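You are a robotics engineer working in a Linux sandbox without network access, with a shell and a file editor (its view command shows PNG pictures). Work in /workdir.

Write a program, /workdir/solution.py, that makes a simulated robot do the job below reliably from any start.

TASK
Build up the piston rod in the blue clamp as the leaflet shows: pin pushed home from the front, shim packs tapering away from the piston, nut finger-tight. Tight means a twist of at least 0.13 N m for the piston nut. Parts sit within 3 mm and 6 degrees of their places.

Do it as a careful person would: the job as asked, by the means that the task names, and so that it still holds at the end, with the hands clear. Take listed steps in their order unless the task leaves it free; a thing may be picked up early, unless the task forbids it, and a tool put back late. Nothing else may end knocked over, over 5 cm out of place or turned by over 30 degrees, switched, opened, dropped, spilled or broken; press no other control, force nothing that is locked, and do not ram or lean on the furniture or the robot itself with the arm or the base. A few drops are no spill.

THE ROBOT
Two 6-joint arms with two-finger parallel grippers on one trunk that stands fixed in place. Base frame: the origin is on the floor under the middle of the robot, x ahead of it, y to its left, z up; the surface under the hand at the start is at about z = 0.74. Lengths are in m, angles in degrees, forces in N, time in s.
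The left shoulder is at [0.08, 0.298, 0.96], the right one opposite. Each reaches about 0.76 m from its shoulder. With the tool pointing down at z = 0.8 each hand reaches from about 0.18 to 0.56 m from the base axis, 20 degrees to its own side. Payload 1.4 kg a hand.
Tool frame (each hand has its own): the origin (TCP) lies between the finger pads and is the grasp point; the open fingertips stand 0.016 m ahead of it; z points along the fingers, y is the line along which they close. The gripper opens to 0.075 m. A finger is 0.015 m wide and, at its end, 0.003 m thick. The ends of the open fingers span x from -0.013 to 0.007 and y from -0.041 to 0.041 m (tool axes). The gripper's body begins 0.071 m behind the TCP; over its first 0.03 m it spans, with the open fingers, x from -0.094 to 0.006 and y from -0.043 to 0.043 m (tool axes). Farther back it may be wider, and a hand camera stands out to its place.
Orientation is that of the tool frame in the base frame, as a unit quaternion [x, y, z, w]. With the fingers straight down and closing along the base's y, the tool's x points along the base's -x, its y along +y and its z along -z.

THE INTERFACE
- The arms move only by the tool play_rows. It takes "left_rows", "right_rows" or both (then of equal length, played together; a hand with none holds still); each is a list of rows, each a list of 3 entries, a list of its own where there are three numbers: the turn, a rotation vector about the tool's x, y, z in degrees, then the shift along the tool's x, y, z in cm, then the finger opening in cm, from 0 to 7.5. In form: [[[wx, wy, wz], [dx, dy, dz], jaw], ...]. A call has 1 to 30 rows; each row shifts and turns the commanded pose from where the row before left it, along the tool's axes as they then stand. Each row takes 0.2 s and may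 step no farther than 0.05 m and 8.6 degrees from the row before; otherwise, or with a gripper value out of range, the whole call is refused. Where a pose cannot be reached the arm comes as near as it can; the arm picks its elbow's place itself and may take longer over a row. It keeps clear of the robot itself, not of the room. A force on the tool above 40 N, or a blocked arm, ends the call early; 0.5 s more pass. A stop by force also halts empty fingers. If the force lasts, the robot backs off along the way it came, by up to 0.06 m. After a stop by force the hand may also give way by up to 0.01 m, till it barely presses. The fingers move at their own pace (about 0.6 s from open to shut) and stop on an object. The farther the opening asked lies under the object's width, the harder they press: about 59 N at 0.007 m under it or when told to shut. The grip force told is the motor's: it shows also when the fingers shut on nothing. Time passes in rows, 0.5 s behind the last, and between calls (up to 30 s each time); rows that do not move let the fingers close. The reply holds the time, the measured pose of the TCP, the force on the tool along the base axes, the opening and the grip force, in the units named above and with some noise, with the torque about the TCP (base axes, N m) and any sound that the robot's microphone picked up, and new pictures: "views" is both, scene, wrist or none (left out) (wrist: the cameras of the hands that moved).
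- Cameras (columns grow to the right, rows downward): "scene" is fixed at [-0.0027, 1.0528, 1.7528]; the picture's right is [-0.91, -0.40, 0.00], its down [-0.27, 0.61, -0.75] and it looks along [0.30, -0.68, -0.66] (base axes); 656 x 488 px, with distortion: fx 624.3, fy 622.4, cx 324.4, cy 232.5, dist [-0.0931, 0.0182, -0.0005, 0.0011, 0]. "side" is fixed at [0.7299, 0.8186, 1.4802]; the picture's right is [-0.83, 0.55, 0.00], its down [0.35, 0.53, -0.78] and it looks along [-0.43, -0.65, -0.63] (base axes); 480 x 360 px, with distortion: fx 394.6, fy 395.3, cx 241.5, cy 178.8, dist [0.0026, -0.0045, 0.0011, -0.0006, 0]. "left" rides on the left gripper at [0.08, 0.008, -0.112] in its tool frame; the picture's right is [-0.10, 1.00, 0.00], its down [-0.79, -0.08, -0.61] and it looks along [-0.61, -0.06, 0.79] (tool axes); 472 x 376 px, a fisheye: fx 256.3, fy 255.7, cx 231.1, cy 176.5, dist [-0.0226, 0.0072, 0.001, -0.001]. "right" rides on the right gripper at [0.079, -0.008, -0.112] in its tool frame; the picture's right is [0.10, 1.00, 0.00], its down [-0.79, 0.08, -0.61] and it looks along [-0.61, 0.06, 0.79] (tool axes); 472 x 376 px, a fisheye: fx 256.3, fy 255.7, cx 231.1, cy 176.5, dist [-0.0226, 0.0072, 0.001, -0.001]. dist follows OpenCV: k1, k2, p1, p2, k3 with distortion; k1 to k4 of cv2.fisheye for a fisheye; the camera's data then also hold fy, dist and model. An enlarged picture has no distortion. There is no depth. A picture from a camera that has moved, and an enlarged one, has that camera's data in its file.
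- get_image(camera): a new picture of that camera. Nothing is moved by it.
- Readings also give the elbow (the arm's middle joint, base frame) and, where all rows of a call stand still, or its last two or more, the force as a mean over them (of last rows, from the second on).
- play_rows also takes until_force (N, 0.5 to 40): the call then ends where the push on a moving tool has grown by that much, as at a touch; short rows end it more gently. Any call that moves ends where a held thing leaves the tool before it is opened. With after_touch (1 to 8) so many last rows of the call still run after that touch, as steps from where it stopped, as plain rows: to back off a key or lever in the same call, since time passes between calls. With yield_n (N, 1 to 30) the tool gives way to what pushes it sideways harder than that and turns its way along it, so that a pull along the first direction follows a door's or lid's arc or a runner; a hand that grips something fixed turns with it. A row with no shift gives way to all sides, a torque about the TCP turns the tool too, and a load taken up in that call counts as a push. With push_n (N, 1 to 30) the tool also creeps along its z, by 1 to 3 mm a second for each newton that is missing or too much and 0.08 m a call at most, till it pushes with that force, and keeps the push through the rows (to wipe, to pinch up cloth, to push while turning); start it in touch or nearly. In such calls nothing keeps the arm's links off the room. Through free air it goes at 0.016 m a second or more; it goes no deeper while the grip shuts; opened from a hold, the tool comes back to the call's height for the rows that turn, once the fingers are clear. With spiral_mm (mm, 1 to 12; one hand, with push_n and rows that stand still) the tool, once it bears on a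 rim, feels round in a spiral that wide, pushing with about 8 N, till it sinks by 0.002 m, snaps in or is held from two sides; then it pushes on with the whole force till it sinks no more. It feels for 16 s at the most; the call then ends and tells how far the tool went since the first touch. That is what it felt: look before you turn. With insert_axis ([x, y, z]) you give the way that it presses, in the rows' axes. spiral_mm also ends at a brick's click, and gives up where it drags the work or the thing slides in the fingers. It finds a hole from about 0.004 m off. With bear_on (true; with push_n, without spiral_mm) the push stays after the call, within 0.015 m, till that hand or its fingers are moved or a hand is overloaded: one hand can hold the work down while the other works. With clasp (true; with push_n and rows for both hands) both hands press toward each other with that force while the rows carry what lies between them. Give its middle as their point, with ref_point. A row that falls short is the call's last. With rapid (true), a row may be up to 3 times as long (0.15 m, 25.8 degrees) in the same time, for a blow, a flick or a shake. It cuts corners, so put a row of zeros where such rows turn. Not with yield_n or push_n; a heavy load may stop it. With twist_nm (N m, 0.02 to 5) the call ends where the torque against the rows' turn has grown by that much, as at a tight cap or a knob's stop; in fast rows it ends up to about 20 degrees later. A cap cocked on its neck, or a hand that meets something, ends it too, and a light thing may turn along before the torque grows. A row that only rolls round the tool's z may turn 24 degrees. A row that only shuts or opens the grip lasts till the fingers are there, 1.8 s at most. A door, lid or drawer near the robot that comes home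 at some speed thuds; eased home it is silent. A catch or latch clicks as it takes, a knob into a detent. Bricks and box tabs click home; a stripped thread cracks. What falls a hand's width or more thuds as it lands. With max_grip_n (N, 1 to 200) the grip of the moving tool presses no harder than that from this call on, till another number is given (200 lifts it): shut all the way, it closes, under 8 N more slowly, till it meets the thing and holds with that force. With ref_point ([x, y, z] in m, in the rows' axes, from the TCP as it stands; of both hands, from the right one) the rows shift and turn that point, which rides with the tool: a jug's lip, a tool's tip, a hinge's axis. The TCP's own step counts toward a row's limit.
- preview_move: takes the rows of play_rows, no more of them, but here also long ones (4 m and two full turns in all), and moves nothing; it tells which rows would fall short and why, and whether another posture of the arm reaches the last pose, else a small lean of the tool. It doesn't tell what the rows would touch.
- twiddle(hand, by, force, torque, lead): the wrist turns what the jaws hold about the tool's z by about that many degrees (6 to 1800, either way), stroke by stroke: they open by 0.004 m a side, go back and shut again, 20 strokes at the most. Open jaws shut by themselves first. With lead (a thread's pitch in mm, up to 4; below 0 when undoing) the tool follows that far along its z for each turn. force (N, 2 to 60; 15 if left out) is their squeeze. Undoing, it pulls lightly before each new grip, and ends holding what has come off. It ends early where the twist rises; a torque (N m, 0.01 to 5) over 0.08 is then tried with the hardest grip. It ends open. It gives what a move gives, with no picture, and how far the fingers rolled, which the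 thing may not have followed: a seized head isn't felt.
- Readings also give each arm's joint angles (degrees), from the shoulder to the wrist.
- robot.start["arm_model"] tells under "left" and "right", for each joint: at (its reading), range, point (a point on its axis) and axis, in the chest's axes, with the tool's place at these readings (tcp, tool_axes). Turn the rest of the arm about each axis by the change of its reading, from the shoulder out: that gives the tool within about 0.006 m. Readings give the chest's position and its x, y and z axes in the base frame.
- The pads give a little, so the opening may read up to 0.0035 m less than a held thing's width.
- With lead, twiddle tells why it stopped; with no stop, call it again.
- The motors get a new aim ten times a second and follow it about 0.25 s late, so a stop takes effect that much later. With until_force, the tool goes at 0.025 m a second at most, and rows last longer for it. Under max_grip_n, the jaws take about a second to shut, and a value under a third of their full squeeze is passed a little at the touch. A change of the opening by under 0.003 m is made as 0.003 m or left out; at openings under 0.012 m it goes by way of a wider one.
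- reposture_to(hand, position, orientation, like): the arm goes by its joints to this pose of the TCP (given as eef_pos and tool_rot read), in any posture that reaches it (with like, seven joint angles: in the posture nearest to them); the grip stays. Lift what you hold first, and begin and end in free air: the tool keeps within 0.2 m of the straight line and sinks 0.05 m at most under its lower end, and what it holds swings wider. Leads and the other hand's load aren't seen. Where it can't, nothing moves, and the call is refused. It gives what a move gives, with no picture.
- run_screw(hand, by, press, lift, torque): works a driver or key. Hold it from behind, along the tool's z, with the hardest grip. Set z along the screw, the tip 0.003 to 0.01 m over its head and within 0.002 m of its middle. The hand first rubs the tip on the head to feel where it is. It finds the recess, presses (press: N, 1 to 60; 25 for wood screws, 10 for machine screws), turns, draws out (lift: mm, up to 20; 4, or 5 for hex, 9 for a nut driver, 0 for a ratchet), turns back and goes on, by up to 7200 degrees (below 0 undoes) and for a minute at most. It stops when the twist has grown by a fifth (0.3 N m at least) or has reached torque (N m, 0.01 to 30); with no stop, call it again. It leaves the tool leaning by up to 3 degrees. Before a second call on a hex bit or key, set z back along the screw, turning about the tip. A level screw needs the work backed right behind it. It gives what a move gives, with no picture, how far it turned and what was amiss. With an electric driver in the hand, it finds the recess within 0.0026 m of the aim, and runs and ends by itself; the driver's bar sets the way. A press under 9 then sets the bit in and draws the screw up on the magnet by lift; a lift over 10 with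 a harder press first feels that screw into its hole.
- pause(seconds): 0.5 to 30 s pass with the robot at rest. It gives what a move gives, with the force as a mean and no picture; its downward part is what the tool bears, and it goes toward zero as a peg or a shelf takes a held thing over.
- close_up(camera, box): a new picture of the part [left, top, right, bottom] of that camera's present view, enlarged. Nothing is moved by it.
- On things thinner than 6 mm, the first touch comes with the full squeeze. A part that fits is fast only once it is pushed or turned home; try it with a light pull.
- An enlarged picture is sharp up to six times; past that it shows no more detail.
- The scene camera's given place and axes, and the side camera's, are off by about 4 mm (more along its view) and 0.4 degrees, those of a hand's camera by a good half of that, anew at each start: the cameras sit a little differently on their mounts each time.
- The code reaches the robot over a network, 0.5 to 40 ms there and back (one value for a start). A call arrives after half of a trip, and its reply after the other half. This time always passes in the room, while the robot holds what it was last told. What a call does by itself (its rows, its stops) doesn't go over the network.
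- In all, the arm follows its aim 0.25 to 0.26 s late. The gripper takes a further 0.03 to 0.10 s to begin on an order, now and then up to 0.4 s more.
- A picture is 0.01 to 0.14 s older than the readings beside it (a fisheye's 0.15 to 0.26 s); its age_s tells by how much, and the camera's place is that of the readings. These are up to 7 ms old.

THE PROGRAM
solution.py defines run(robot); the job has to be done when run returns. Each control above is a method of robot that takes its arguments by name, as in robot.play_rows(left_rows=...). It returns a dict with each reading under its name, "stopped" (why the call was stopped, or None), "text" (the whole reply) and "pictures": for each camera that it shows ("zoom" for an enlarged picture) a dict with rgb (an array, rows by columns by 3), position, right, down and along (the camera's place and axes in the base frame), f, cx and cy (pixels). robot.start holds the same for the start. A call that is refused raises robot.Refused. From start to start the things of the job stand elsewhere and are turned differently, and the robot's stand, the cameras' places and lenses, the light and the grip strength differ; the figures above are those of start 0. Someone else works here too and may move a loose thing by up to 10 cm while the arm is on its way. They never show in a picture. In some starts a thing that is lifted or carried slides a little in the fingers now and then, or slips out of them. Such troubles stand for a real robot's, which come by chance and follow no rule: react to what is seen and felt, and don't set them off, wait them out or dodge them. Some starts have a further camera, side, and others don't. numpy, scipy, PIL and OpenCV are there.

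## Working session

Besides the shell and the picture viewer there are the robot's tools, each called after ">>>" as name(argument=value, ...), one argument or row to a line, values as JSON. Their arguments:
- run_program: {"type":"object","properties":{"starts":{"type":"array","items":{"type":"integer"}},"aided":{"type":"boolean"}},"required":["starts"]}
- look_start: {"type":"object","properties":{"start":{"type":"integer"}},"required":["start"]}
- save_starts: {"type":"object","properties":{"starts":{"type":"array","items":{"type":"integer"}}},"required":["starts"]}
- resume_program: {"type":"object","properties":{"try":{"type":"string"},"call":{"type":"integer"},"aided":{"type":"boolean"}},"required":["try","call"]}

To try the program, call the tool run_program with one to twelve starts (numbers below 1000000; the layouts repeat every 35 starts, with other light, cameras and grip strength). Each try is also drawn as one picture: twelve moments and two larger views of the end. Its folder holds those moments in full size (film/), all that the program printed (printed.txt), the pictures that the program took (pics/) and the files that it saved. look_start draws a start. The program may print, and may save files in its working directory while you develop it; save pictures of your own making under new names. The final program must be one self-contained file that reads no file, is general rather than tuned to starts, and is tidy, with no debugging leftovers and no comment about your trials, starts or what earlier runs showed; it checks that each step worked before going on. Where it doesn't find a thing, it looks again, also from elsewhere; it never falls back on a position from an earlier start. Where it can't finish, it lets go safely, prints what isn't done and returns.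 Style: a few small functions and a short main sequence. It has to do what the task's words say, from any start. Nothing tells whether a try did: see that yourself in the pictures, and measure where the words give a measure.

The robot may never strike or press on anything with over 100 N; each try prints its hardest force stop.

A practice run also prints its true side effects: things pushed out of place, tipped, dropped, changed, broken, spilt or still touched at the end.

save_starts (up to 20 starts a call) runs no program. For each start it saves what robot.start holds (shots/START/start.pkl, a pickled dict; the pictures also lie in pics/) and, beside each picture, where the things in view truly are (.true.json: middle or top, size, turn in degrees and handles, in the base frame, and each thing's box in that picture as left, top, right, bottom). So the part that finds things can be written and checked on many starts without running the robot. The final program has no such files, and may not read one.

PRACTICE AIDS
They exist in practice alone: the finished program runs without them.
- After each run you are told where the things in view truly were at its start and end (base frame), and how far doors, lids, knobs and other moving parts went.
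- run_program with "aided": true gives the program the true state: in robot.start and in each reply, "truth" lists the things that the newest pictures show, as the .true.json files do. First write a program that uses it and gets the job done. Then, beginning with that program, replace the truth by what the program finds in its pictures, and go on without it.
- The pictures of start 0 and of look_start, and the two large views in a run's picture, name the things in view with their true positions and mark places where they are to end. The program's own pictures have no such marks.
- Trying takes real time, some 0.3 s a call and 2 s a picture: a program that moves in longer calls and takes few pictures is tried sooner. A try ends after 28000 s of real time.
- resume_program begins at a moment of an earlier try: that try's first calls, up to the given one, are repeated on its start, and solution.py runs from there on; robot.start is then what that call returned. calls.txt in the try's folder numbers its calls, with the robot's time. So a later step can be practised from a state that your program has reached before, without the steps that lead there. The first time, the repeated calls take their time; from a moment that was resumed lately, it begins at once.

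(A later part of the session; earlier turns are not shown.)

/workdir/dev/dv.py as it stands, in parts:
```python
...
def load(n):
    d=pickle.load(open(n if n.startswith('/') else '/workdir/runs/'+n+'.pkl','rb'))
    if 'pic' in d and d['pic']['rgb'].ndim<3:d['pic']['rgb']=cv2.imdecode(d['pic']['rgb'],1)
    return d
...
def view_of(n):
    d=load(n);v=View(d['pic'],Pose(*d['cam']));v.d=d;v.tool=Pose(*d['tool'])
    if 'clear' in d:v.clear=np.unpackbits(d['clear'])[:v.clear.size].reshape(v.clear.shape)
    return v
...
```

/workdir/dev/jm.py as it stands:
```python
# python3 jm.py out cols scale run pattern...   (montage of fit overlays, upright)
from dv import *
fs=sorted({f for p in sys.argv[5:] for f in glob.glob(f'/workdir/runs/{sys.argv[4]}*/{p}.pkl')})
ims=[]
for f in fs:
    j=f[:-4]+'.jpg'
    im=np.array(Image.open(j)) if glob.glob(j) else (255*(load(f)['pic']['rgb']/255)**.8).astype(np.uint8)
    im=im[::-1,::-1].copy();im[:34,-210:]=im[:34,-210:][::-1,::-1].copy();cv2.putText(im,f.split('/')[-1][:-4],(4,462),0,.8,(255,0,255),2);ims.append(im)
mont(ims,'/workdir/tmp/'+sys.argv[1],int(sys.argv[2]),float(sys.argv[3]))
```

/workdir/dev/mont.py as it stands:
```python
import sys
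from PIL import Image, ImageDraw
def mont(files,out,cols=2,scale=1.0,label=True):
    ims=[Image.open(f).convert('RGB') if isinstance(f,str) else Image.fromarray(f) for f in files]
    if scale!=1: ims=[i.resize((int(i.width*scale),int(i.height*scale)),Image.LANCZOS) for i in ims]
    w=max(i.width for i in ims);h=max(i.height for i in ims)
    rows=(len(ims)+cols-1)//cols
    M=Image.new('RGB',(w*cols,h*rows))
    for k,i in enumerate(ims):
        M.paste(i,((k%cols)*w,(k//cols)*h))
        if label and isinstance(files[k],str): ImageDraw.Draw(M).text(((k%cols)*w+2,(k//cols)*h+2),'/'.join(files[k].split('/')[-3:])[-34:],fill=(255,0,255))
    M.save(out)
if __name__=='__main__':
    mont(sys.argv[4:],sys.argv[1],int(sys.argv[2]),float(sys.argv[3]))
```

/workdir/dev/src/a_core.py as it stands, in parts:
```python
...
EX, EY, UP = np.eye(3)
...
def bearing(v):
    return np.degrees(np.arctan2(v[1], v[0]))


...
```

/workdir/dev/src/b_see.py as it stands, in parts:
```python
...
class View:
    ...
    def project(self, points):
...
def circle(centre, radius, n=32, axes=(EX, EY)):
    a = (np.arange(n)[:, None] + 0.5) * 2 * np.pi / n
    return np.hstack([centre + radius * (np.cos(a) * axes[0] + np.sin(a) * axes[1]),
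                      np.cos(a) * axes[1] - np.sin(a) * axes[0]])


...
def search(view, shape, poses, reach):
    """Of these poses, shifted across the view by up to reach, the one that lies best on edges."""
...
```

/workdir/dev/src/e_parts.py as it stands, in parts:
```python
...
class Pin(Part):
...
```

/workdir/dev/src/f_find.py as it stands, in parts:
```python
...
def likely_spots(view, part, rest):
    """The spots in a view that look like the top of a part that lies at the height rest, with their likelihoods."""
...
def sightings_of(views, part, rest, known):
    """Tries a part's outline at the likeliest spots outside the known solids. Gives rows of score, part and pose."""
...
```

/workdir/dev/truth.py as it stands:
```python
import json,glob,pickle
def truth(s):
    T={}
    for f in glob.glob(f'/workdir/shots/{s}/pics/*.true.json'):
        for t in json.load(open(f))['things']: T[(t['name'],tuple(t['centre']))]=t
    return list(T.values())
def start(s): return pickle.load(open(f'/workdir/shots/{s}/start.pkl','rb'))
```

```bash
cd /workdir/dev; python3 - <<'E'
import pickle,re
o=pickle.load(open('/workdir/runs/031_start0/prev.pk','rb'))
print(len(o)); 
for r in o[:3]+o[60:62]:print(r)
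import collections
print(collections.Counter(re.sub(r'[-\d.]+','#',r[-1])[:170] for r in o).most_common(12))
E
```

```text
306
('left', -0.05, 0, 0, 0.755, np.float64(0.09999999999999976), "left hand would fall short: row 7 (row 7: the arm would meet the robot's body; short by 0.067 m and 0.0 degrees; no clear posture reaches the last pose from here)")
('left', -0.05, 0, 0, 0.79, np.float64(0.09999999999999976), "left hand would fall short: row 7 (row 7: the arm would meet the robot's body; short by 0.069 m and 0.0 degrees; no clear posture reaches the last pose from here)")
('left', -0.05, 0, 15, 0.755, np.float64(0.09999999999999976), "left hand would fall short: row 7 (row 7: the arm would meet the robot's body; short by 0.195 m and 0.0 degrees; no clear posture reaches the last pose from here)")
('left', 0.08, 0, 0, 0.79, np.float64(0.09999999999999976), "left hand would fall short: row 7 (row 7: the arm would meet the robot's body; short by 0.07 m and 0.0 degrees; no clear posture reaches the last pose from here)")
('left', 0.08, 0, 0, 0.82, np.float64(0.09999999999999976), "left hand would fall short: row 7 (row 7: the arm would meet the robot's body; short by 0.07 m and 0.0 degrees; no clear posture reaches the last pose from here)")
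[("left hand would fall short: row # (row #: the arm would meet the robot's body; short by # m and # degrees; no clear posture reaches the last pose from here)", 168), ('every row is in reach', 64), ("left hand would fall short: row # (row #: the arm would meet the robot's body; short by # m and # degrees; no clear posture reaches the last pose from here; it does with ", 48), ("right hand would fall short: row # (row #: the arm would meet the robot's body; short by # m and # degrees; no clear posture reaches the last pose from here)", 20), ("left hand would fall short: row # (row #: the arm would meet the robot's body; short by # m and # degrees; another posture of the arm reaches the last pose)", 4), ("right hand would fall short: row # (row #: the arm would meet the robot's body; short by # m and # degrees; no clear posture reaches the last pose from here; it does with", 2)]
```

```bash
cd /workdir/dev; cat > t_keep.py <<'E'
from dv import *
import re
o=pickle.load(open('/workdir/runs/031_start0/prev.pk','rb'))
D=[]
for n,y,h,l,z,xe,t in o:
    m=re.search(r'row (\d+) \(.*?short by ([\d.]+) m',t)
    D.append((n,y,h,l,z,xe,(int(m[1]),xe+float(m[2])) if m else None))
if __name__=='__main__':
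  for n in('left','right'):
    for y in(-.05,.08,.25,.45):
        for h in(0,-45,45):
            s=''
            for l in (0,15,28,40,57):
                s+=' |%d:'%l
                for z in(.755,.79,.82,.85,.88):
                    r=[d for d in D if d[:5]==(n,y,h,l,z)]
                    s+=' ---' if not r else ' <%02d'%(r[0][5]*100) if not r[0][6] else ' %03d'%(r[0][6][1]*1000) if r[0][6][0]==7 else ' r%d '%r[0][6][0]
            if s.count('---')<25:print(n[0],'%5.2f %3d'%(y,h),s)
E
python3 t_keep.py
```

```text
l -0.05   0  |0: 166 168 --- --- --- |15: 294 186 178 171 <09 |28: 315 312 189 174 113 |40: 328 327 326 177 125 |57: 306 332 332 332 133
l -0.05 -45  |0: --- --- --- --- --- |15: 254 223 210 198 <09 |28: 270 268 221 201 <09 |40: 278 279 279 204 <09 |57: 260 285 285 285 105
l -0.05  45  |0: 206 206 198 193 <15 |15: 264 219 <20 <20 <20 |28: 283 273 <26 <26 --- |40: <32 <32 <32 --- --- |57: --- --- --- --- ---
l  0.08   0  |0: 169 169 169 169 <09 |15: 294 187 179 171 <09 |28: 315 312 190 174 <09 |40: 326 326 326 177 104 |57: 303 332 332 332 148
l  0.08 -45  |0: 209 208 198 193 <09 |15: 255 224 210 199 <09 |28: 271 268 220 201 <09 |40: 279 279 279 204 <09 |57: <26 285 285 284 205
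l  0.08  45  |0: 206 206 199 193 <10 |15: 267 222 210 199 <15 |28: 283 276 221 <20 <20 |40: 293 293 289 <25 <25 |57: <34 <34 <34 <34 <34
l  0.25   0  |0: 199 204 217 212 198 |15: 294 227 237 249 240 |28: 315 312 248 258 271 |40: 325 326 327 260 274 |57: --- --- --- <34 <27
l  0.25 -45  |0: 207 208 198 193 175 |15: 256 224 210 201 194 |28: 270 269 221 200 202 |40: <27 278 278 206 199 |57: <31 <31 <29 285 218
l  0.25  45  |0: 206 206 198 193 170 |15: 268 222 210 198 187 |28: 284 277 221 201 192 |40: 292 292 288 204 192 |57: 268 295 295 295 <23
l  0.45   0  |0: 165 165 165 165 <09 |15: 189 184 176 168 <09 |28: 208 198 184 167 <09 |40: 223 221 195 170 <09 |57: 273 241 222 178 <14
l  0.45 -45  |0: 209 208 198 193 <09 |15: 220 220 205 195 <12 |28: 232 232 214 195 <17 |40: 234 234 <22 <22 <22 |57: <29 <29 <29 <29 <29
l  0.45  45  |0: 152 139 139 139 <09 |15: 264 178 167 189 170 |28: 284 272 202 208 220 |40: 293 292 277 218 229 |57: <31 <31 <31 <29 <24
r  0.08   0  |0: 169 169 169 169 <09 |15: 294 187 179 171 <09 |28: 315 310 190 174 <09 |40: 326 326 326 177 104 |57: 303 332 332 332 148
```

```bash
cd /workdir/runs; for s in 3 7 8 9 10 21; do echo "=== $s"; sed -n '/== rod 0/,/STASH rod/p' 029_start$s/log.txt | grep -E "plan|hover|slid|seat|in hand|sight" | sed -E 's/ w 0.01.*//; s/rot \[[^]]*\]//; s/ col 0.0//' | cut -c1-110 ; done
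```

```text
=== 3
 plan left [  8.  22. 139. -38.  -5.   3.] [-39.  24. 117. -15.  24. -17.]
 sight [-0.5  1.6 -0.9][ 0.9 -0.7 -1.3] 0.63
 sight [ 0.7  0.5 -0.3][0.3 0.5 3.2] 0.63
 in hand [ 1.1 -1.6 -0.1][-1.  -0.  -1.3] 0.83
 in hand [-0.  -0.   0.1][-0.1 -0.   0.1] 0.84
 hover #157 err [ 0.4 -0.1  2.9]  F [-0.3  0.2 -3.9]
 slid 0 0 left 0.0 #163 err [  0.6   0.6 -26.4]  F [ 0.7 -1.3 -2.6]
 seat [0.  0.2 0.3][ 0.4  0.  -0.1] 0.89
=== 7
 plan left [ 23.  36. 109.  -4. -45.  41.] [-31.   8. 141. -26.   0.  -0.]
 sight [-1.4 -1.7 -1.2][ 0.7 -0.7  1.4] 0.71
 sight [-0.1  1.2 -0.2][0.4 0.4 0.3] 0.61
 in hand [ 0.6 -1.1 -0.1][-0.7  0.2 -0.5] 0.75
 in hand [-0.1  0.1  0.2][ 0.4  0.3 -0.1] 0.83
 hover #141 err [0.4 0.2 3.7]  F [-0.6  0.4 -3.2]
 slid 0 0 left 25.9 #145 err [ 2.8 -0.7 -0.4]  F [-1.9  0.3 -1.7]
 hover #150 err [-0.3  0.   3.7]  F [-2.2  1.8 -1.7]
 slid 1 0 left -0.3 #156 err [  1.1  -0.1 -26.9]  F [ 0.  -0.2 -2.8]
 seat [-0.1 -0.1 -0.1][-0.  0.  0.] 0.87
=== 8
 plan left [  8.  23. 137. -37.  -8.   5.] [-39.  29. 111. -17.   7.  -4.]
 sight [ 1.9  1.6 -3.8][ 1.1 -0.9 -1.6] 0.7
 sight [ 1.7 -0.4 -0.8][0.4 0.8 3. ] 0.63
 in hand [ 0.1 -1.3  0.7][-0.6  0.4 -0.9] 0.77
 in hand [ 0.  -0.2 -0.3][0.  1.  0.2] 0.66
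 hover #152 err [1.9 0.1 4. ]  F [-0.1  0.8 -1.9]
 slid 0 0 left 26.0 #156 err [ 0.7 -2.3  0. ]  F [ 0.3 -0.7 -2.6]
 hover #164 err [ 0.4 -0.6  4.2]  F [-0.1 -0.2 -4.1]
 slid 1 0 left 26.6 #168 err [-0.3 -1.  -1. ]  F [ 0.2  0.6 -3.2]
 hover #170 err [0.4 0.  4. ]  F [ 0.3 -0.5 -4. ]
 slid -1 0 left 28.2 #173 err [-0.2  0.2  1.6]  F [ 0.7  0.1 -2.9]
 hover #175 err [0.1 0.3 4.1]  F [-1.5  1.7 -3. ]
 slid 2 0 left 26.3 #179 err [-0.3 -0.7 -0.1]  F [-1.   1.1 -2.2]
 hover #187 err [-0.5 -0.1  4. ]  F [ 0.2  0.4 -2.5]
 slid -2 0 left 7.5 #193 err [  1.9  -2.2 -19. ]  F [ 2.4 -1.2 -3.8]
 hover #201 err [-0.1  0.   3.4]  F [-0.2 -1.  -3.1]
 slid 0 1 left 27.4 #204 err [ 0.4 -0.7  1.1]  F [-0.5  0.2 -2.1]
 hover #211 err [ 0.2 -0.2  4.3]  F [ 0.1 -0.9 -3.1]
 slid 0 -1 left 25.7 #215 err [-1.3 -0.1 -1.3]  F [ 0.3  0.1 -2.9]
 in hand [ 1.  -0.5  0.3][-0.5 -1.7  0.2] 0.77
 in hand [ 0.2 -0.2  0. ][-0.3 -0.3  0.4] 0.74
 hover #231 err [-0.   0.1  3.3]  F [-0.5  0.  -2.7]
 slid 0 0 left 26.5 #234 err [ 1.9 -1.2  0.1]  F [-2.2  1.3 -1.1]
 hover #242 err [ 0.1 -0.1  4. ]  F [-0.4  0.2 -2.5]
 slid 1 0 left 0.4 #247 err [ -0.1  -1.5 -26.6]  F [ 0.8 -0.5 -1.6]
 seat [0.  0.  0.3][ 0.2 -0.1 -3.1] 0.83
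=== 9
 plan left [  5.  16. 151. -44.  -4.   3.] [-50.  26. 112.   5.  47. -43.]
 sight [ 0.5 -2.1  7.3][ 0.5 -0.   0.5] 0.62
 sight [ 1.2  1.1 -0.5][0.1 0.5 0.7] 0.54
 in hand [-0.2 -3.   1.3][ 1.2 -0.6  0.9] 0.67
 in hand [ 0.  -0.3 -0.4][-0.6  1.2 -0.6] 0.67
 hover #151 err [-0.2 -0.   3.2]  F [ 1.3  0.5 -3.2]
 slid 0 0 left 28.3 #154 err [-0.5  0.8  1.2]  F [-0.6 -0.1 -2.4]
 hover #160 err [ 0.1 -0.   3.1]  F [ 0.7 -1.3 -3.7]
 slid 1 0 left 3.1 #166 err [ -0.2   1.  -23.6]  F [-0.4  0.6 -2.9]
 hover #171 err [-0.3 -0.3  3.5]  F [-1.4  1.1 -2.1]
 slid -1 0 left 27.8 #174 err [-0.2 -1.2  1.3]  F [-1.5  2.5 -2. ]
 hover #182 err [0.4 1.1 3. ]  F [ 0.1  0.4 -3.9]
 slid 2 0 left 29.0 #185 err [2.2 0.  2.5]  F [-0.9  2.  -2.3]
 hover #191 err [-0.2  0.3  3.1]  F [ 0.9 -1.4 -3.1]
 slid -2 0 left 27.7 #194 err [0.9 1.4 0.9]  F [-1.1  2.1 -2.2]
 hover #198 err [ 0.2 -0.   3.6]  F [-0.5  0.4 -2.6]
 slid 0 1 left 31.8 #200 err [0.3 0.8 3.3]  F [-1.7 -0.5 -3.3]
 hover #203 err [-0.2 -0.3  3.5]  F [ 0.7  0.4 -1.9]
 slid 0 -1 left 29.0 #206 err [ 3.4 -2.4  2.3]  F [ 0.   0.8 -2.3]
 in hand [-0.5 -0.4  0.2][ 0.3 -0.3 -0. ] 0.71
 in hand [-0.  -0.1  0.1][-1.3  0.1  0.7] 0.71
 hover #226 err [-0.2 -0.1  3.1]  F [-0.1  0.1 -3. ]
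 slid 0 0 left 28.9 #229 err [ 2.3 -2.7  2.5]  F [-0.5  1.1 -3. ]
 hover #235 err [0.1 0.4 3. ]  F [-0.1 -0.7 -2.3]
 slid 1 0 left 29.0 #238 err [ 2.1 -1.5  2.5]  F [ 0.6 -0.5 -2.8]
 hover #243 err [-0.2 -0.3  4. ]  F [-0.7 -0.2 -2.7]
 slid -1 0 left 28.6 #246 err [ 0.2 -1.   1.9]  F [-0.7  0.8 -3.6]
 hover #253 err [-0.4  0.2  3.7]  F [-0.1 -0.1 -2.1]
 slid 2 0 left 29.1 #256 err [ 1.6 -1.7  2.5]  F [-0.2  0.1 -2.6]
 hover #264 err [-0.6 -0.2  1.8]  F [-0.1 -0.5 -2.6]
 slid -2 0 left 1.1 #270 err [  0.1  -1.  -25.4]  F [-0.5 -0.4 -2.6]
 seat [ 0.1 -0.1 -0.1][-0.   0.  -2.9] 0.82
=== 10
 plan left [  8.  38. 111. -26.  -9.   6.] [-34.  43.  85.  -1.  28. -20.]
 sight [ 0.6  1.7 -0.2][ 0.4 -0.1 -0.3] 0.69
 sight [ 1.3  0.3 -0.5][0.3 0.  1.2] 0.67
 in hand [ 0.7 -0.5  0.2][-0.5 -0.3 -0.4] 0.85
 in hand [0.2 0.  0. ][ 0.   0.7 -0.2] 0.8
 hover #146 err [-0.6  0.2  2.3]  F [-1.1  0.6 -2.4]
 slid 0 0 left 26.8 #149 err [0.1 0.2 0.2]  F [ 0.7 -0.5 -2.4]
 hover #157 err [-0.7 -1.4  2.8]  F [ 0.1  0.9 -4. ]
 slid 1 0 left 26.8 #160 err [-0.  -0.1  0.2]  F [-2.5  1.1 -1.4]
 hover #168 err [-0.7  0.8  2.6]  F [ 0.   0.1 -1.8]
 slid -1 0 left 0.4 #174 err [  1.   -0.9 -26. ]  F [ 0.9 -0.1 -2.5]
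 seat [-0.  -0.2  0.2][0.2 0.  2.9] 0.81
=== 21
 plan left [ 10.  54.  78.   2. -38.  31.] [-34.  36.  99. -13.   3.  -2.]
 sight [-0.4  1.3  0.4][ 0.4 -0.4  1.1] 0.71
 sight [-0.9  1.1  0.4][ 0.4  0.5 -2.7] 0.6
 in hand [ 0.6 -0.7  0.1][0.4 0.6 1.9] 0.77
 in hand [ 0.2 -0.2  0. ][-0.2 -0.1  0.1] 0.75
 hover #148 err [ 0.3 -0.3  3.7]  F [ 0.   0.5 -2.5]
 slid 0 0 left 0.4 #153 err [  0.7  -0.8 -26.6]  F [ 1.5  0.3 -2.1]
 seat [-0.1 -0.1 -0.1][-0.1 -0.   0.1] 0.88
```

```bash
cd /workdir/dev; python3 jm.py a.jpg 4 0.7 029_start9 '01[0-5]*_rod*' && ls /workdir/runs/029_start9/*rod*.jpg
```

```text
/workdir/runs/029_start9/0119_rod_sight.jpg
/workdir/runs/029_start9/0123_rod_sight.jpg
/workdir/runs/029_start9/0139_rod_hand.jpg
/workdir/runs/029_start9/0141_rod_mark.jpg
/workdir/runs/029_start9/0146_rod_hand.jpg
/workdir/runs/029_start9/0148_rod_mark.jpg
/workdir/runs/029_start9/0210_rod_hand.jpg
/workdir/runs/029_start9/0212_rod_mark.jpg
/workdir/runs/029_start9/0216_rod_hand.jpg
/workdir/runs/029_start9/0218_rod_mark.jpg
/workdir/runs/029_start9/0273_rod_mark.jpg
/workdir/runs/029_start9/0275_rod_seat.jpg
```

```bash
cd /workdir/runs; awk '{n=substr($1,2)+0} n>=142 && n<=176' 029_start9/verbose.txt | sed -E 's/ w 0.0.*//; s/ rod_[a-z]+//' ; echo; awk '{n=substr($1,2)+0} n>=221 && n<=252' 029_start4/verbose.txt | sed -E 's/ w 0.0.*//; s/ pin_[a-z]+//'
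```

```text
#142 l cmd [10.1  5.5  5. ] went [ 8.7  6.6 -1.1] lead [ 6.4 -2.7 14.2] F [-1.   0.5 -2.6]
#143 l cmd [ 1.4 -1.1  6.1] went [0.4 1.6 1.6] lead [ 7.4 -5.4 18.7] F [ 0.3  0.5 -3.4]
#144 l cmd [ 1.  -2.7  4.5] went [ 1.2 -1.9  4.6] lead [ 7.2 -6.2 18.6] F [ 1.1 -2.3 -3.2]
#149 l cmd [-2.5 -1.5 -4.5] went [-1.5 -2.   0.2] lead [ 6.5 -5.2 14.1] F [-0.3  0.3 -2.5]
#150 l cmd [-1.   0.5 -4.7] went [-1.4  0.  -4.3] lead [ 6.9 -4.7 13.7] F [ 0.4 -0.7 -2.8]
#151 l cmd [ 0.4  0.5 -0.4] went [ 0.2  0.5 -0.7] lead [ 7.1 -4.6 14. ] F [ 1.3  0.5 -3.2]
#152 l cmd [ 0.  0. -5.] went [-0.3  0.4 -1.9] lead [ 7.4 -5.  10.9] F [-1.8  0.1  0.3]
#153 l cmd [ 0.  0. -5.] went [-0.4 -0.5  0. ] lead [ 7.8 -4.5  5.9] F [ 0.1 -1.3 -0.1]
#154 l cmd [0.  0.  6.1] went [ 0.4  1.  -0.1] lead [ 7.4 -5.5 12.1] F [-0.6 -0.1 -2.4]
#155 l cmd [ 1.7 -0.7  2.3] went [ 0.5 -0.8  0.4] lead [ 8.6 -5.4 14. ] F [-0.5  0.4 -2.3]
#156 l cmd [1.2 0.1 1.9] went [ 1.5 -0.5  1.2] lead [ 8.3 -4.8 14.7] F [-2.   2.  -2.4]
#157 l cmd [-0.3  0.6  0.7] went [0.1 0.2 0.1] lead [ 7.9 -4.3 15.4] F [-0.8 -0.1 -2.7]
#158 l cmd [-0.4  0.4  0.6] went [0.2 0.2 0.4] lead [ 7.3 -4.1 15.6] F [ 1.4 -2.8 -3.1]
#159 l cmd [-0.6  0.2  0.2] went [-0.1 -0.1 -0.3] lead [ 6.8 -3.8 16.1] F [ 0.5  0.2 -2. ]
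#160 l cmd [-0.5  0.3  0.5] went [-0.4  0.3  0.1] lead [ 6.7 -3.8 16.5] F [ 0.7 -1.3 -3.7]
#161 l cmd [ 0.  0. -5.] went [-0.5  0.4 -1.4] lead [ 7.2 -4.2 12.9] F [ 0.2  0.6 -2.3]
#162 l cmd [ 0.  0. -5.] went [-0.4 -0.1 -4.5] lead [ 7.6 -4.1 12.4] F [ 0.7 -0.9 -3.4]
#163 l cmd [ 0.  0. -5.] went [-0.1  0.6 -4.6] lead [ 7.7 -4.7 12. ] F [ 0.3  0.3 -2.5]
#164 l cmd [ 0.  0. -5.] went [ 0.1 -0.1 -5.5] lead [ 7.6 -4.6 12.5] F [ 0.4 -0.4 -2.1]
#165 l cmd [  0.   0. -13.] went [  0.1  -0.2 -10.8] lead [ 7.5 -4.4 10.3] F [ 1.2 -1.1 -1.7]
#166 l cmd [0.  0.  4.1] went [0.5 0.5 0.3] lead [ 7.  -4.9 14.1] F [-0.4  0.6 -2.9]
#167 l cmd [-2.2 -1.5 26.9] went [-2.2 -1.2 22.6] lead [ 7.1 -5.1 18.4] F [ 0.8  0.2 -3.5]
#168 l cmd [ 0.  -0.3  4.3] went [-0.9  0.5  3.7] lead [ 8.  -5.9 19. ] F [-0.5  0.9 -3.5]
#169 l cmd [ 0.9 -0.8  0.6] went [ 1.8 -0.6  1.5] lead [ 7.2 -6.1 18.1] F [-1.8  0.4 -4. ]
#170 l cmd [-0.9 -0.2 -0.9] went [-1.  -1.2  0.2] lead [ 7.3 -5.1 17. ] F [ 0.8 -0.6 -3.4]
#171 l cmd [ 0.1  1.  -1.1] went [-0.2  0.7 -1.1] lead [ 7.7 -4.8 17. ] F [-1.4  1.1 -2.1]
#172 l cmd [ 0.  0. -5.] went [ 0.6 -0.2 -1.4] lead [ 7.1 -4.6 13.4] F [-0.8  1.  -1.6]
#173 l cmd [ 0.  0. -5.] went [ 0.1  0.3 -1.3] lead [ 7.  -4.9  9.7] F [-2.   1.1  0.7]
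#174 l cmd [0.  0.  5.3] went [-0.6 -1.   0.5] lead [ 7.6 -3.9 14.5] F [-1.5  2.5 -2. ]
#175 l cmd [3.8 1.8 2.2] went [1.9 2.  0.2] lead [ 9.4 -4.1 16.5] F [-2.1  0.2 -2. ]
#176 l cmd [ 1.9 -0.2  2. ] went [ 0.7 -0.1  0.6] lead [10.6 -4.1 17.9] F [-0.7  0.8 -2.7]

#221 r cmd [ 5. -0.  0.] went [ 4.  -0.5  1.4] lead [ 10.7   2.6 -23.6] F [ 0.3  1.  -1.7]
#222 r cmd [ 5. -0.  0.] went [5.4 1.  1.4] lead [ 10.3   1.5 -25. ] F [-0.4 -0.1  0.5]
#223 r cmd [ 5. -0.  0.] went [ 5.2 -0.5  0.1] lead [ 10.1   2.  -25.1] F [-0.7 -1.5 -0.9]
#224 r cmd [13.  -0.1  0. ] went [13.5  0.1  0.1] lead [  9.6   1.8 -25.2] F [-0.5 -0.2  0.3]
#225 r cmd [13.  -0.1  0. ] went [ 2.7  0.1 -1.6] lead [ 19.9   1.6 -23.6] F [-5.6 -0.9  1.1]
#226 r cmd [13.  -0.1  0. ] went [ 2.3 -0.3 -5.5] lead [ 30.6   1.9 -18.1] F [-6.1 -0.8  0.9]
#227 r cmd [-19.8   0.1   0. ] went [-2.8 -2.2  2.5] lead [ 13.7   4.2 -20.6] F [-0.1 -0.6 -0.9]
#228 r cmd [-20.6   4.4 -19.3] went [-15.4   8.3 -13.2] lead [  8.5   0.3 -26.7] F [-0.1 -0.2  0.8]
#229 r cmd [-5.2 -3.9 -6.1] went [-4.5 -3.8 -6.4] lead [  7.8   0.2 -26.4] F [-0.5  0.  -0.6]
#230 r cmd [-0.7 -0.1  0.3] went [-0.8  0.1 -0.1] lead [  8.   -0.1 -26.1] F [0.3 0.  0. ]
#231 r cmd [ 5. -0.  0.] went [ 2.9 -1.7 -0.7] lead [ 10.1   1.6 -25.4] F [ 0.7  0.8 -1.2]
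#232 r cmd [ 5. -0.  0.] went [ 2.6 -0.3 -1. ] lead [ 12.5   1.9 -24.4] F [-1.4 -0.3  0.1]
#233 r cmd [ 5. -0.  0.] went [ 0.4  0.3 -2.6] lead [ 17.1   1.5 -21.8] F [-3.1 -0.6 -0.8]
#234 r cmd [ 5. -0.  0.] went [ 0.5 -0.8 -1.9] lead [ 21.6   2.3 -19.9] F [-3.2 -0.1 -0.4]
#235 r cmd [-11.9   0.1   0. ] went [-2.1 -1.2  0.6] lead [ 11.7   3.6 -20.5] F [ 0.4  1.3 -0.3]
#236 r cmd [-4.2  3.5  3.5] went [-1.1  5.3  5.6] lead [  8.7   1.8 -22.6] F [ 0.7  0.7 -1. ]
#237 r cmd [-3.1 -1.8 -2.1] went [-2.8 -1.7 -1.6] lead [  8.4   1.7 -23. ] F [1.4 1.3 0.2]
#238 r cmd [ 5. -0.  0.] went [4.2 1.  2.2] lead [  9.2   0.6 -25.2] F [-0.8 -1.1  0.2]
#239 r cmd [ 5. -0.  0.] went [ 1.  -1.2 -2. ] lead [ 13.2   1.8 -23.2] F [-1.5 -0.6 -0.2]
#240 r cmd [ 5. -0.  0.] went [ 0.5 -0.1 -2.4] lead [ 17.7   1.9 -20.8] F [-2.9 -0.2  0.7]
#241 r cmd [ 5. -0.  0.] went [ 0.7 -0.9 -2.1] lead [ 22.    2.7 -18.7] F [-3.  -0.4  0.1]
#242 r cmd [-11.9   0.1   0. ] went [-2.2 -2.3  0.5] lead [ 12.3   5.1 -19.2] F [-0.2  0.6 -1.2]
#243 r cmd [-4.5  3.4  7. ] went [-2.3  6.1  9.6] lead [ 10.2   2.4 -21.9] F [ 0.2 -0.2 -0.5]
#244 r cmd [-2.2 -2.7 -2.6] went [-1.  -1.  -1.5] lead [  9.    0.7 -23. ] F [ 1.2  1.2 -0.2]
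#245 r cmd [-1.2 -1.7 -1.1] went [-1.5 -1.5 -0.6] lead [  9.3   0.5 -23.5] F [ 0.6  1.6 -1. ]
#246 r cmd [ 5. -0.  0.] went [ 4.9 -0.1  1.6] lead [  9.4   0.5 -25.1] F [-0.9 -0.5  0. ]
#247 r cmd [ 5. -0.  0.] went [ 3.2 -0.7 -0.5] lead [ 11.2   1.2 -24.6] F [-1.6 -0.8  1.2]
#248 r cmd [ 5. -0.  0.] went [ 0.9 -0.5 -0.4] lead [ 15.3   1.7 -24.2] F [-3.8 -0.9  1.3]
#249 r cmd [ 5. -0.  0.] went [ 9.8 -0.1  1.4] lead [ 10.5   1.7 -25.6] F [-2.5 -0.2  1.6]
#250 r cmd [13.  -0.1  0. ] went [ 2.6 -1.1 -4.6] lead [ 20.9   2.8 -21. ] F [-5.6 -2.2  2.4]
#251 r cmd [-10.2   0.1   0. ] went [-1.3  1.3  0.1] lead [ 12.    1.5 -21.1] F [ 0.8  0.  -0.4]
#252 r cmd [-19.8   1.   -3. ] went [-15.9   0.9  -2.4] lead [  8.2   1.6 -21.7] F [-1.1  0.9 -0.5]
```

View /workdir/tmp/a.jpg

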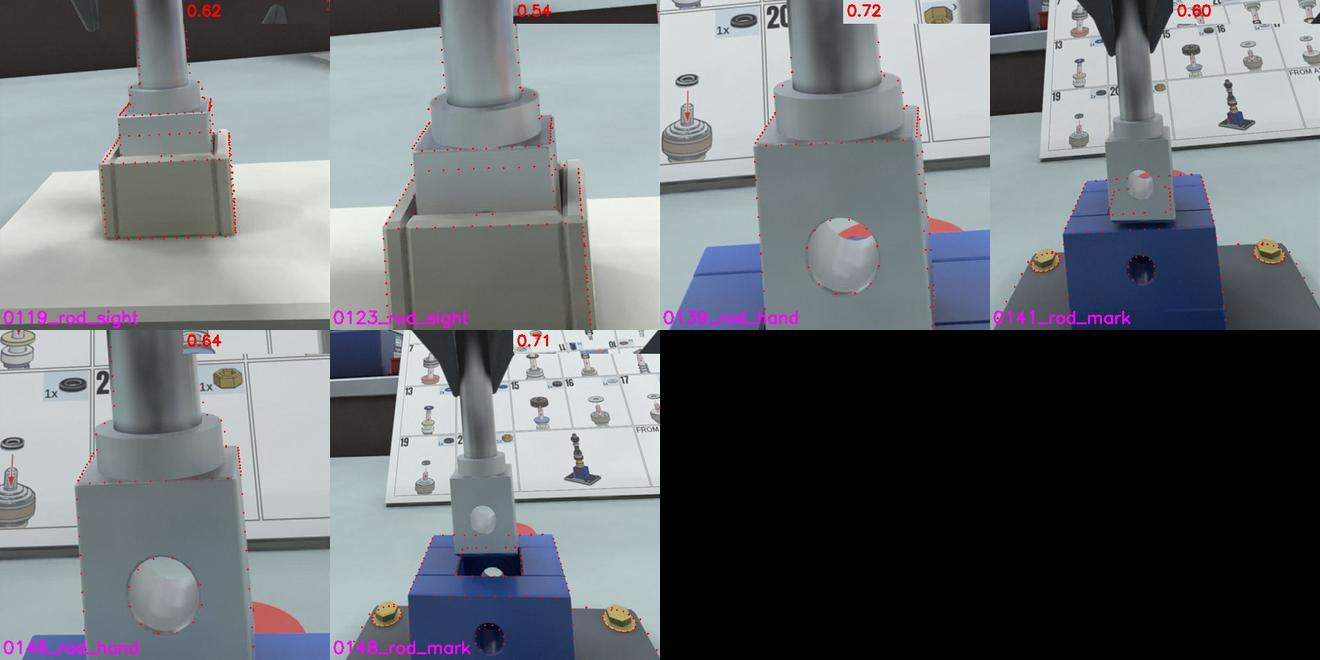

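```bash
cd /workdir/runs; sed -n '/== pin 0/,$p' 029_start3/log.txt | grep -v "stops so far" | cut -c1-200 | head -20; awk '{n=substr($1,2)+0} n>=182 && n<=194' 029_start3/verbose.txt | cut -c1-150; grep -n "^ *1[89][0-9] " 029_start3/calls.txt | cut -c1-160 | head -14; ls 029_start3 | grep -v pkl | grep -v jpg; cat 029_start3/printed.txt | head
```

```text
== pin 0 #169 t=192 real=329 cpu=48
 plan left [-11.  30. 122.  -7.  14. -19.] [-46.  29. 117.   6.  26. -39.]
 sight [ 1.2  0.5 -3.1][-0.  -0.3  0.7] 0.68 col 1.6
 sight [-1.4 -1.7 -0.1][ 0.  -0.1 -0.1] 0.68 col 3.4
 grip #179 err [-0.  -0.4 -0.8] rot [ 0.1  0.6 -0.2] F [-0.2 -0.4  0.1] w 0.0205 53.2
  !#183 play_rows {} STOP stopped in row 5 (left hand): the held thing left the tool; the commanded pose is now the measured one []
TROUBLE it slipped out of the fingers #183 t=206 real=343 cpu=49
 mark [-0.2 -1.4 -0.7][-0.  -0.3 -0.2] 0.74
 seat [ 9.2 -0.1  0.4][0.  0.1 0.1] 0.16
== pin 1 #188 t=210 real=348 cpu=49
survey #236 t=255 real=441 cpu=100 missing ['pin'] {}
TROUBLE no clear way for the left arm #254 t=298 real=472 cpu=100
 mark [ 0.3  0.1 -0.1][-0.  -0.5 -0.1] 0.73
 seat [ 9.1 -0.   0.3][ 0. -0.  0.] 0.17
== pin 2 #259 t=304 real=477 cpu=100
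survey #307 t=348 real=564 cpu=147 missing ['pin'] {}
TROUBLE no clear way for the left arm #325 t=391 real=593 cpu=147
 mark [ 0.1  0.5 -0.1][-0.1 -0.3 -0.1] 0.71
 seat [9.8 0.3 0.7][0.  0.2 3.1] 0.16
== pin 3 #330 t=397 real=598 cpu=148
#182 l pin_sight cmd [ 0.  0. 30.] went [-0.2  0.9 28.9] lead [ 3.3 -3.   6.6] F [ 0.5  0.7 -1.3] w 0.0205 52.8 T [-0.01 -0.02  0.01]
#184 l pin_sight cmd [  39.  -176.5  -33.5] went [  39.2 -175.3  -34. ] lead [-0.2 -1.2  0.5] F [ 0.9 -0.5  1.3] w 0.0749 0.1 T [ 0.03 -0.02  0.01]
#189 l pin_seat cmd [-170.9  348.4  184.6] went [-171.   347.1  182.4] lead [-0.2  0.4  2.4] F [0.2 0.9 0.1] w 0.0749 0.0 T [-0.05  0.    0.02]
#190 l pin_seat cmd [-1.4  9.1 12.4] went [-1.5  8.6 14.5] lead [-0.1  0.9  0.3] F [-0.1 -1.2 -1.7] w 0.0749 0.1 T [ 0.03 -0.01 -0.04]
#193 l tile cmd [168.7  25.9   0.6] went [168.5  27.3   0.2] lead [ 0.3 -0.7  0.7] F [-1.7 -0.7 -2.2] w 0.0749 0.0 T [ 0.01  0.02 -0.03]
180:180 202.8 s play_rows
181:181 203.5 s play_rows
182:182 204.9 s play_rows
183:183 206.7 s play_rows
184:184 208.7 s play_rows
185:185 209.7 s pause
186:186 209.7 s close_up
187:187 210.9 s pause
188:188 210.9 s close_up
189:189 214.1 s play_rows
190:190 215.1 s play_rows
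191:191 216.1 s pause
192:192 216.1 s close_up
193:193 217.4 s play_rows
calls.txt
film
film.png
log.txt
pics
printed.txt
solution.py
state_rod.pk
verbose.txt
Not done: pin: no clear way for the left arm | still loose: pin, bump washer, bump rubber, end cover, seal head, rod seal, seal keeper, spring, spring collar, stop plate, small blue shims, large blue shims, piston, large silver shims, medium silver shims, small silver shims, nut washer, nut
```

```bash
cd /workdir/dev; cat > t_pin2.py <<'E'
from t_tiles import *
for s,(lo,hi) in {3:(190,260),4:(283,332),7:(200,400)}.items():
    V=[]
    for f in sorted(glob.glob(f'/workdir/runs/029_start{s}/*_tile.pkl')):
        n=int(f.split('/')[-1][:4])
        if lo<n<hi and len(V)<15: v=view_of(f);v.target=v.d['point'];v.name=n;V.append(v)
    p=Pin();best=[]
    sp=sorted((x for v in V for x in likely_spots(v,p,p.lying)),key=lambda r:-r[0])
    print(s,len(V),[(round(a,2),b[:2].round(3).tolist(),v.name) for a,b,v in sp[:8]])
    R=list(sightings_of(V,p,p.lying,[]));print([(round(a,2),P.p.round(3).tolist(),round(bearing(P.R[:,0]))) for a,_,P in R])
E
python3 t_pin2.py; grep -h -o "clamp pin middle[^;]*" /workdir/runs/029_start{3,4,7}/*.txt | head
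```

```text
3 15 [(np.float64(0.69), [0.487, 0.154], 204), (np.float64(0.68), [0.468, 0.145], 210), (np.float64(0.68), [0.466, 0.152], 204), (np.float64(0.66), [0.496, 0.132], 213), (np.float64(0.65), [0.359, 0.238], 207), (np.float64(0.64), [0.36, 0.229], 210), (np.float64(0.62), [0.469, 0.144], 213), (np.float64(0.61), [0.366, 0.236], 204)]
[(np.float64(0.72), [0.489, 0.136, 0.752], -78), (np.float64(0.64), [0.491, 0.133, 0.753], -48), (np.float64(0.64), [0.496, 0.132, 0.751], -60), (np.float64(0.2), [0.361, 0.216, 0.752], 36), (np.float64(0.2), [0.362, 0.211, 0.751], 39), (np.float64(0.15), [0.701, -0.059, 0.753], -97), (np.float64(0.29), [0.697, -0.063, 0.752], -91), (np.float64(0.09), [0.423, -0.213, 0.754], -72), (np.float64(0.31), [0.428, -0.183, 0.753], 53)]
4 15 [(np.float64(0.69), [0.384, -0.171], 330), (np.float64(0.68), [0.362, -0.173], 315), (np.float64(0.68), [0.383, -0.182], 315), (np.float64(0.68), [0.391, -0.164], 315), (np.float64(0.68), [0.357, -0.18], 330), (np.float64(0.67), [0.389, -0.181], 318), (np.float64(0.67), [0.368, -0.161], 318), (np.float64(0.67), [0.318, -0.026], 315)]
[(np.float64(0.84), [0.39, -0.16, 0.75], 61), (np.float64(0.28), [0.356, -0.186, 0.749], 89), (np.float64(0.41), [0.297, -0.015, 0.75], 7), (np.float64(0.52), [0.381, -0.16, 0.75], 86), (np.float64(0.51), [0.296, -0.021, 0.752], 17), (np.float64(0.29), [0.669, -0.114, 0.751], -92), (np.float64(0.43), [0.674, -0.125, 0.751], 96), (np.float64(0.21), [0.318, -0.341, 0.752], -75), (np.float64(0.17), [0.758, 0.018, 0.748], 76)]
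7 0 []
[]
```

```bash
cd /workdir/dev; cat > t_pin3.py <<'E'
from t_tiles import *
ims=[]
for s,n,p in ((3,204,[.48,.145,.75]),(3,210,[.48,.145,.75]),(4,315,[.31,-.02,.75]),(4,330,[.31,-.02,.75])):
    v=view_of(glob.glob(f'/workdir/runs/029_start{s}/{n:04d}_tile.pkl')[0]);u=v.project(np.array(p)).astype(int)
    im=np.pad(v.rgb,((100,100),(100,100),(0,0)))[u[1]+10:u[1]+190,u[0]+10:u[0]+190];ims.append(cv2.resize(im,None,fx=2,fy=2))
mont(ims,'/workdir/tmp/a.jpg',4,.9)
E
python3 t_pin3.py
```

```text
(no output)
```

View /workdir/tmp/a.jpg

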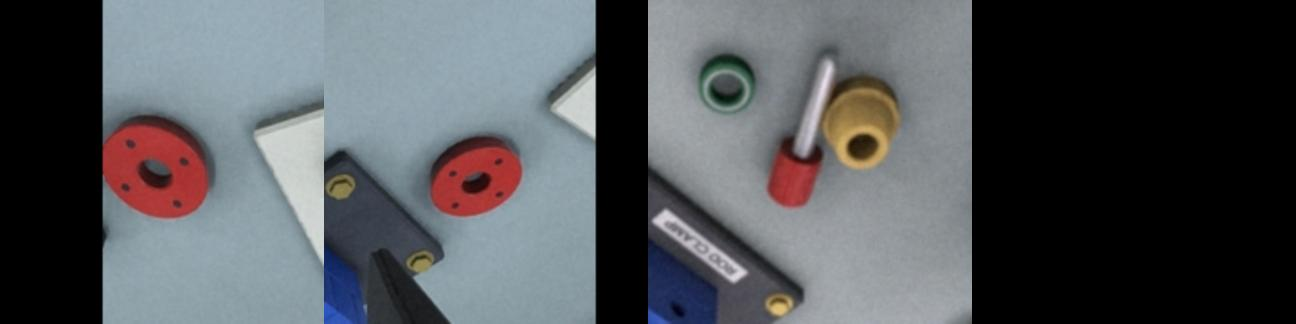

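```bash
cd /workdir/dev; cat > t_pin3.py <<'E'
from t_tiles import *
ims=[]
for s,n,p in ((3,207,[.36,.23,.75]),(3,210,[.36,.23,.75]),(3,204,[.36,.23,.75])):
    v=view_of(glob.glob(f'/workdir/runs/029_start{s}/{n:04d}_tile.pkl')[0]);im=v.rgb.copy()
    for q,c in ((p,(255,0,255)),(p+EX*.03,(0,255,0))):cv2.circle(im,tuple(int(a) for a in v.project(np.array(q))),3,c,-1)
    ims.append(im)
mont(ims,'/workdir/tmp/a.jpg',3,.8)
E
python3 t_pin3.py
```

```text
(no output)
```

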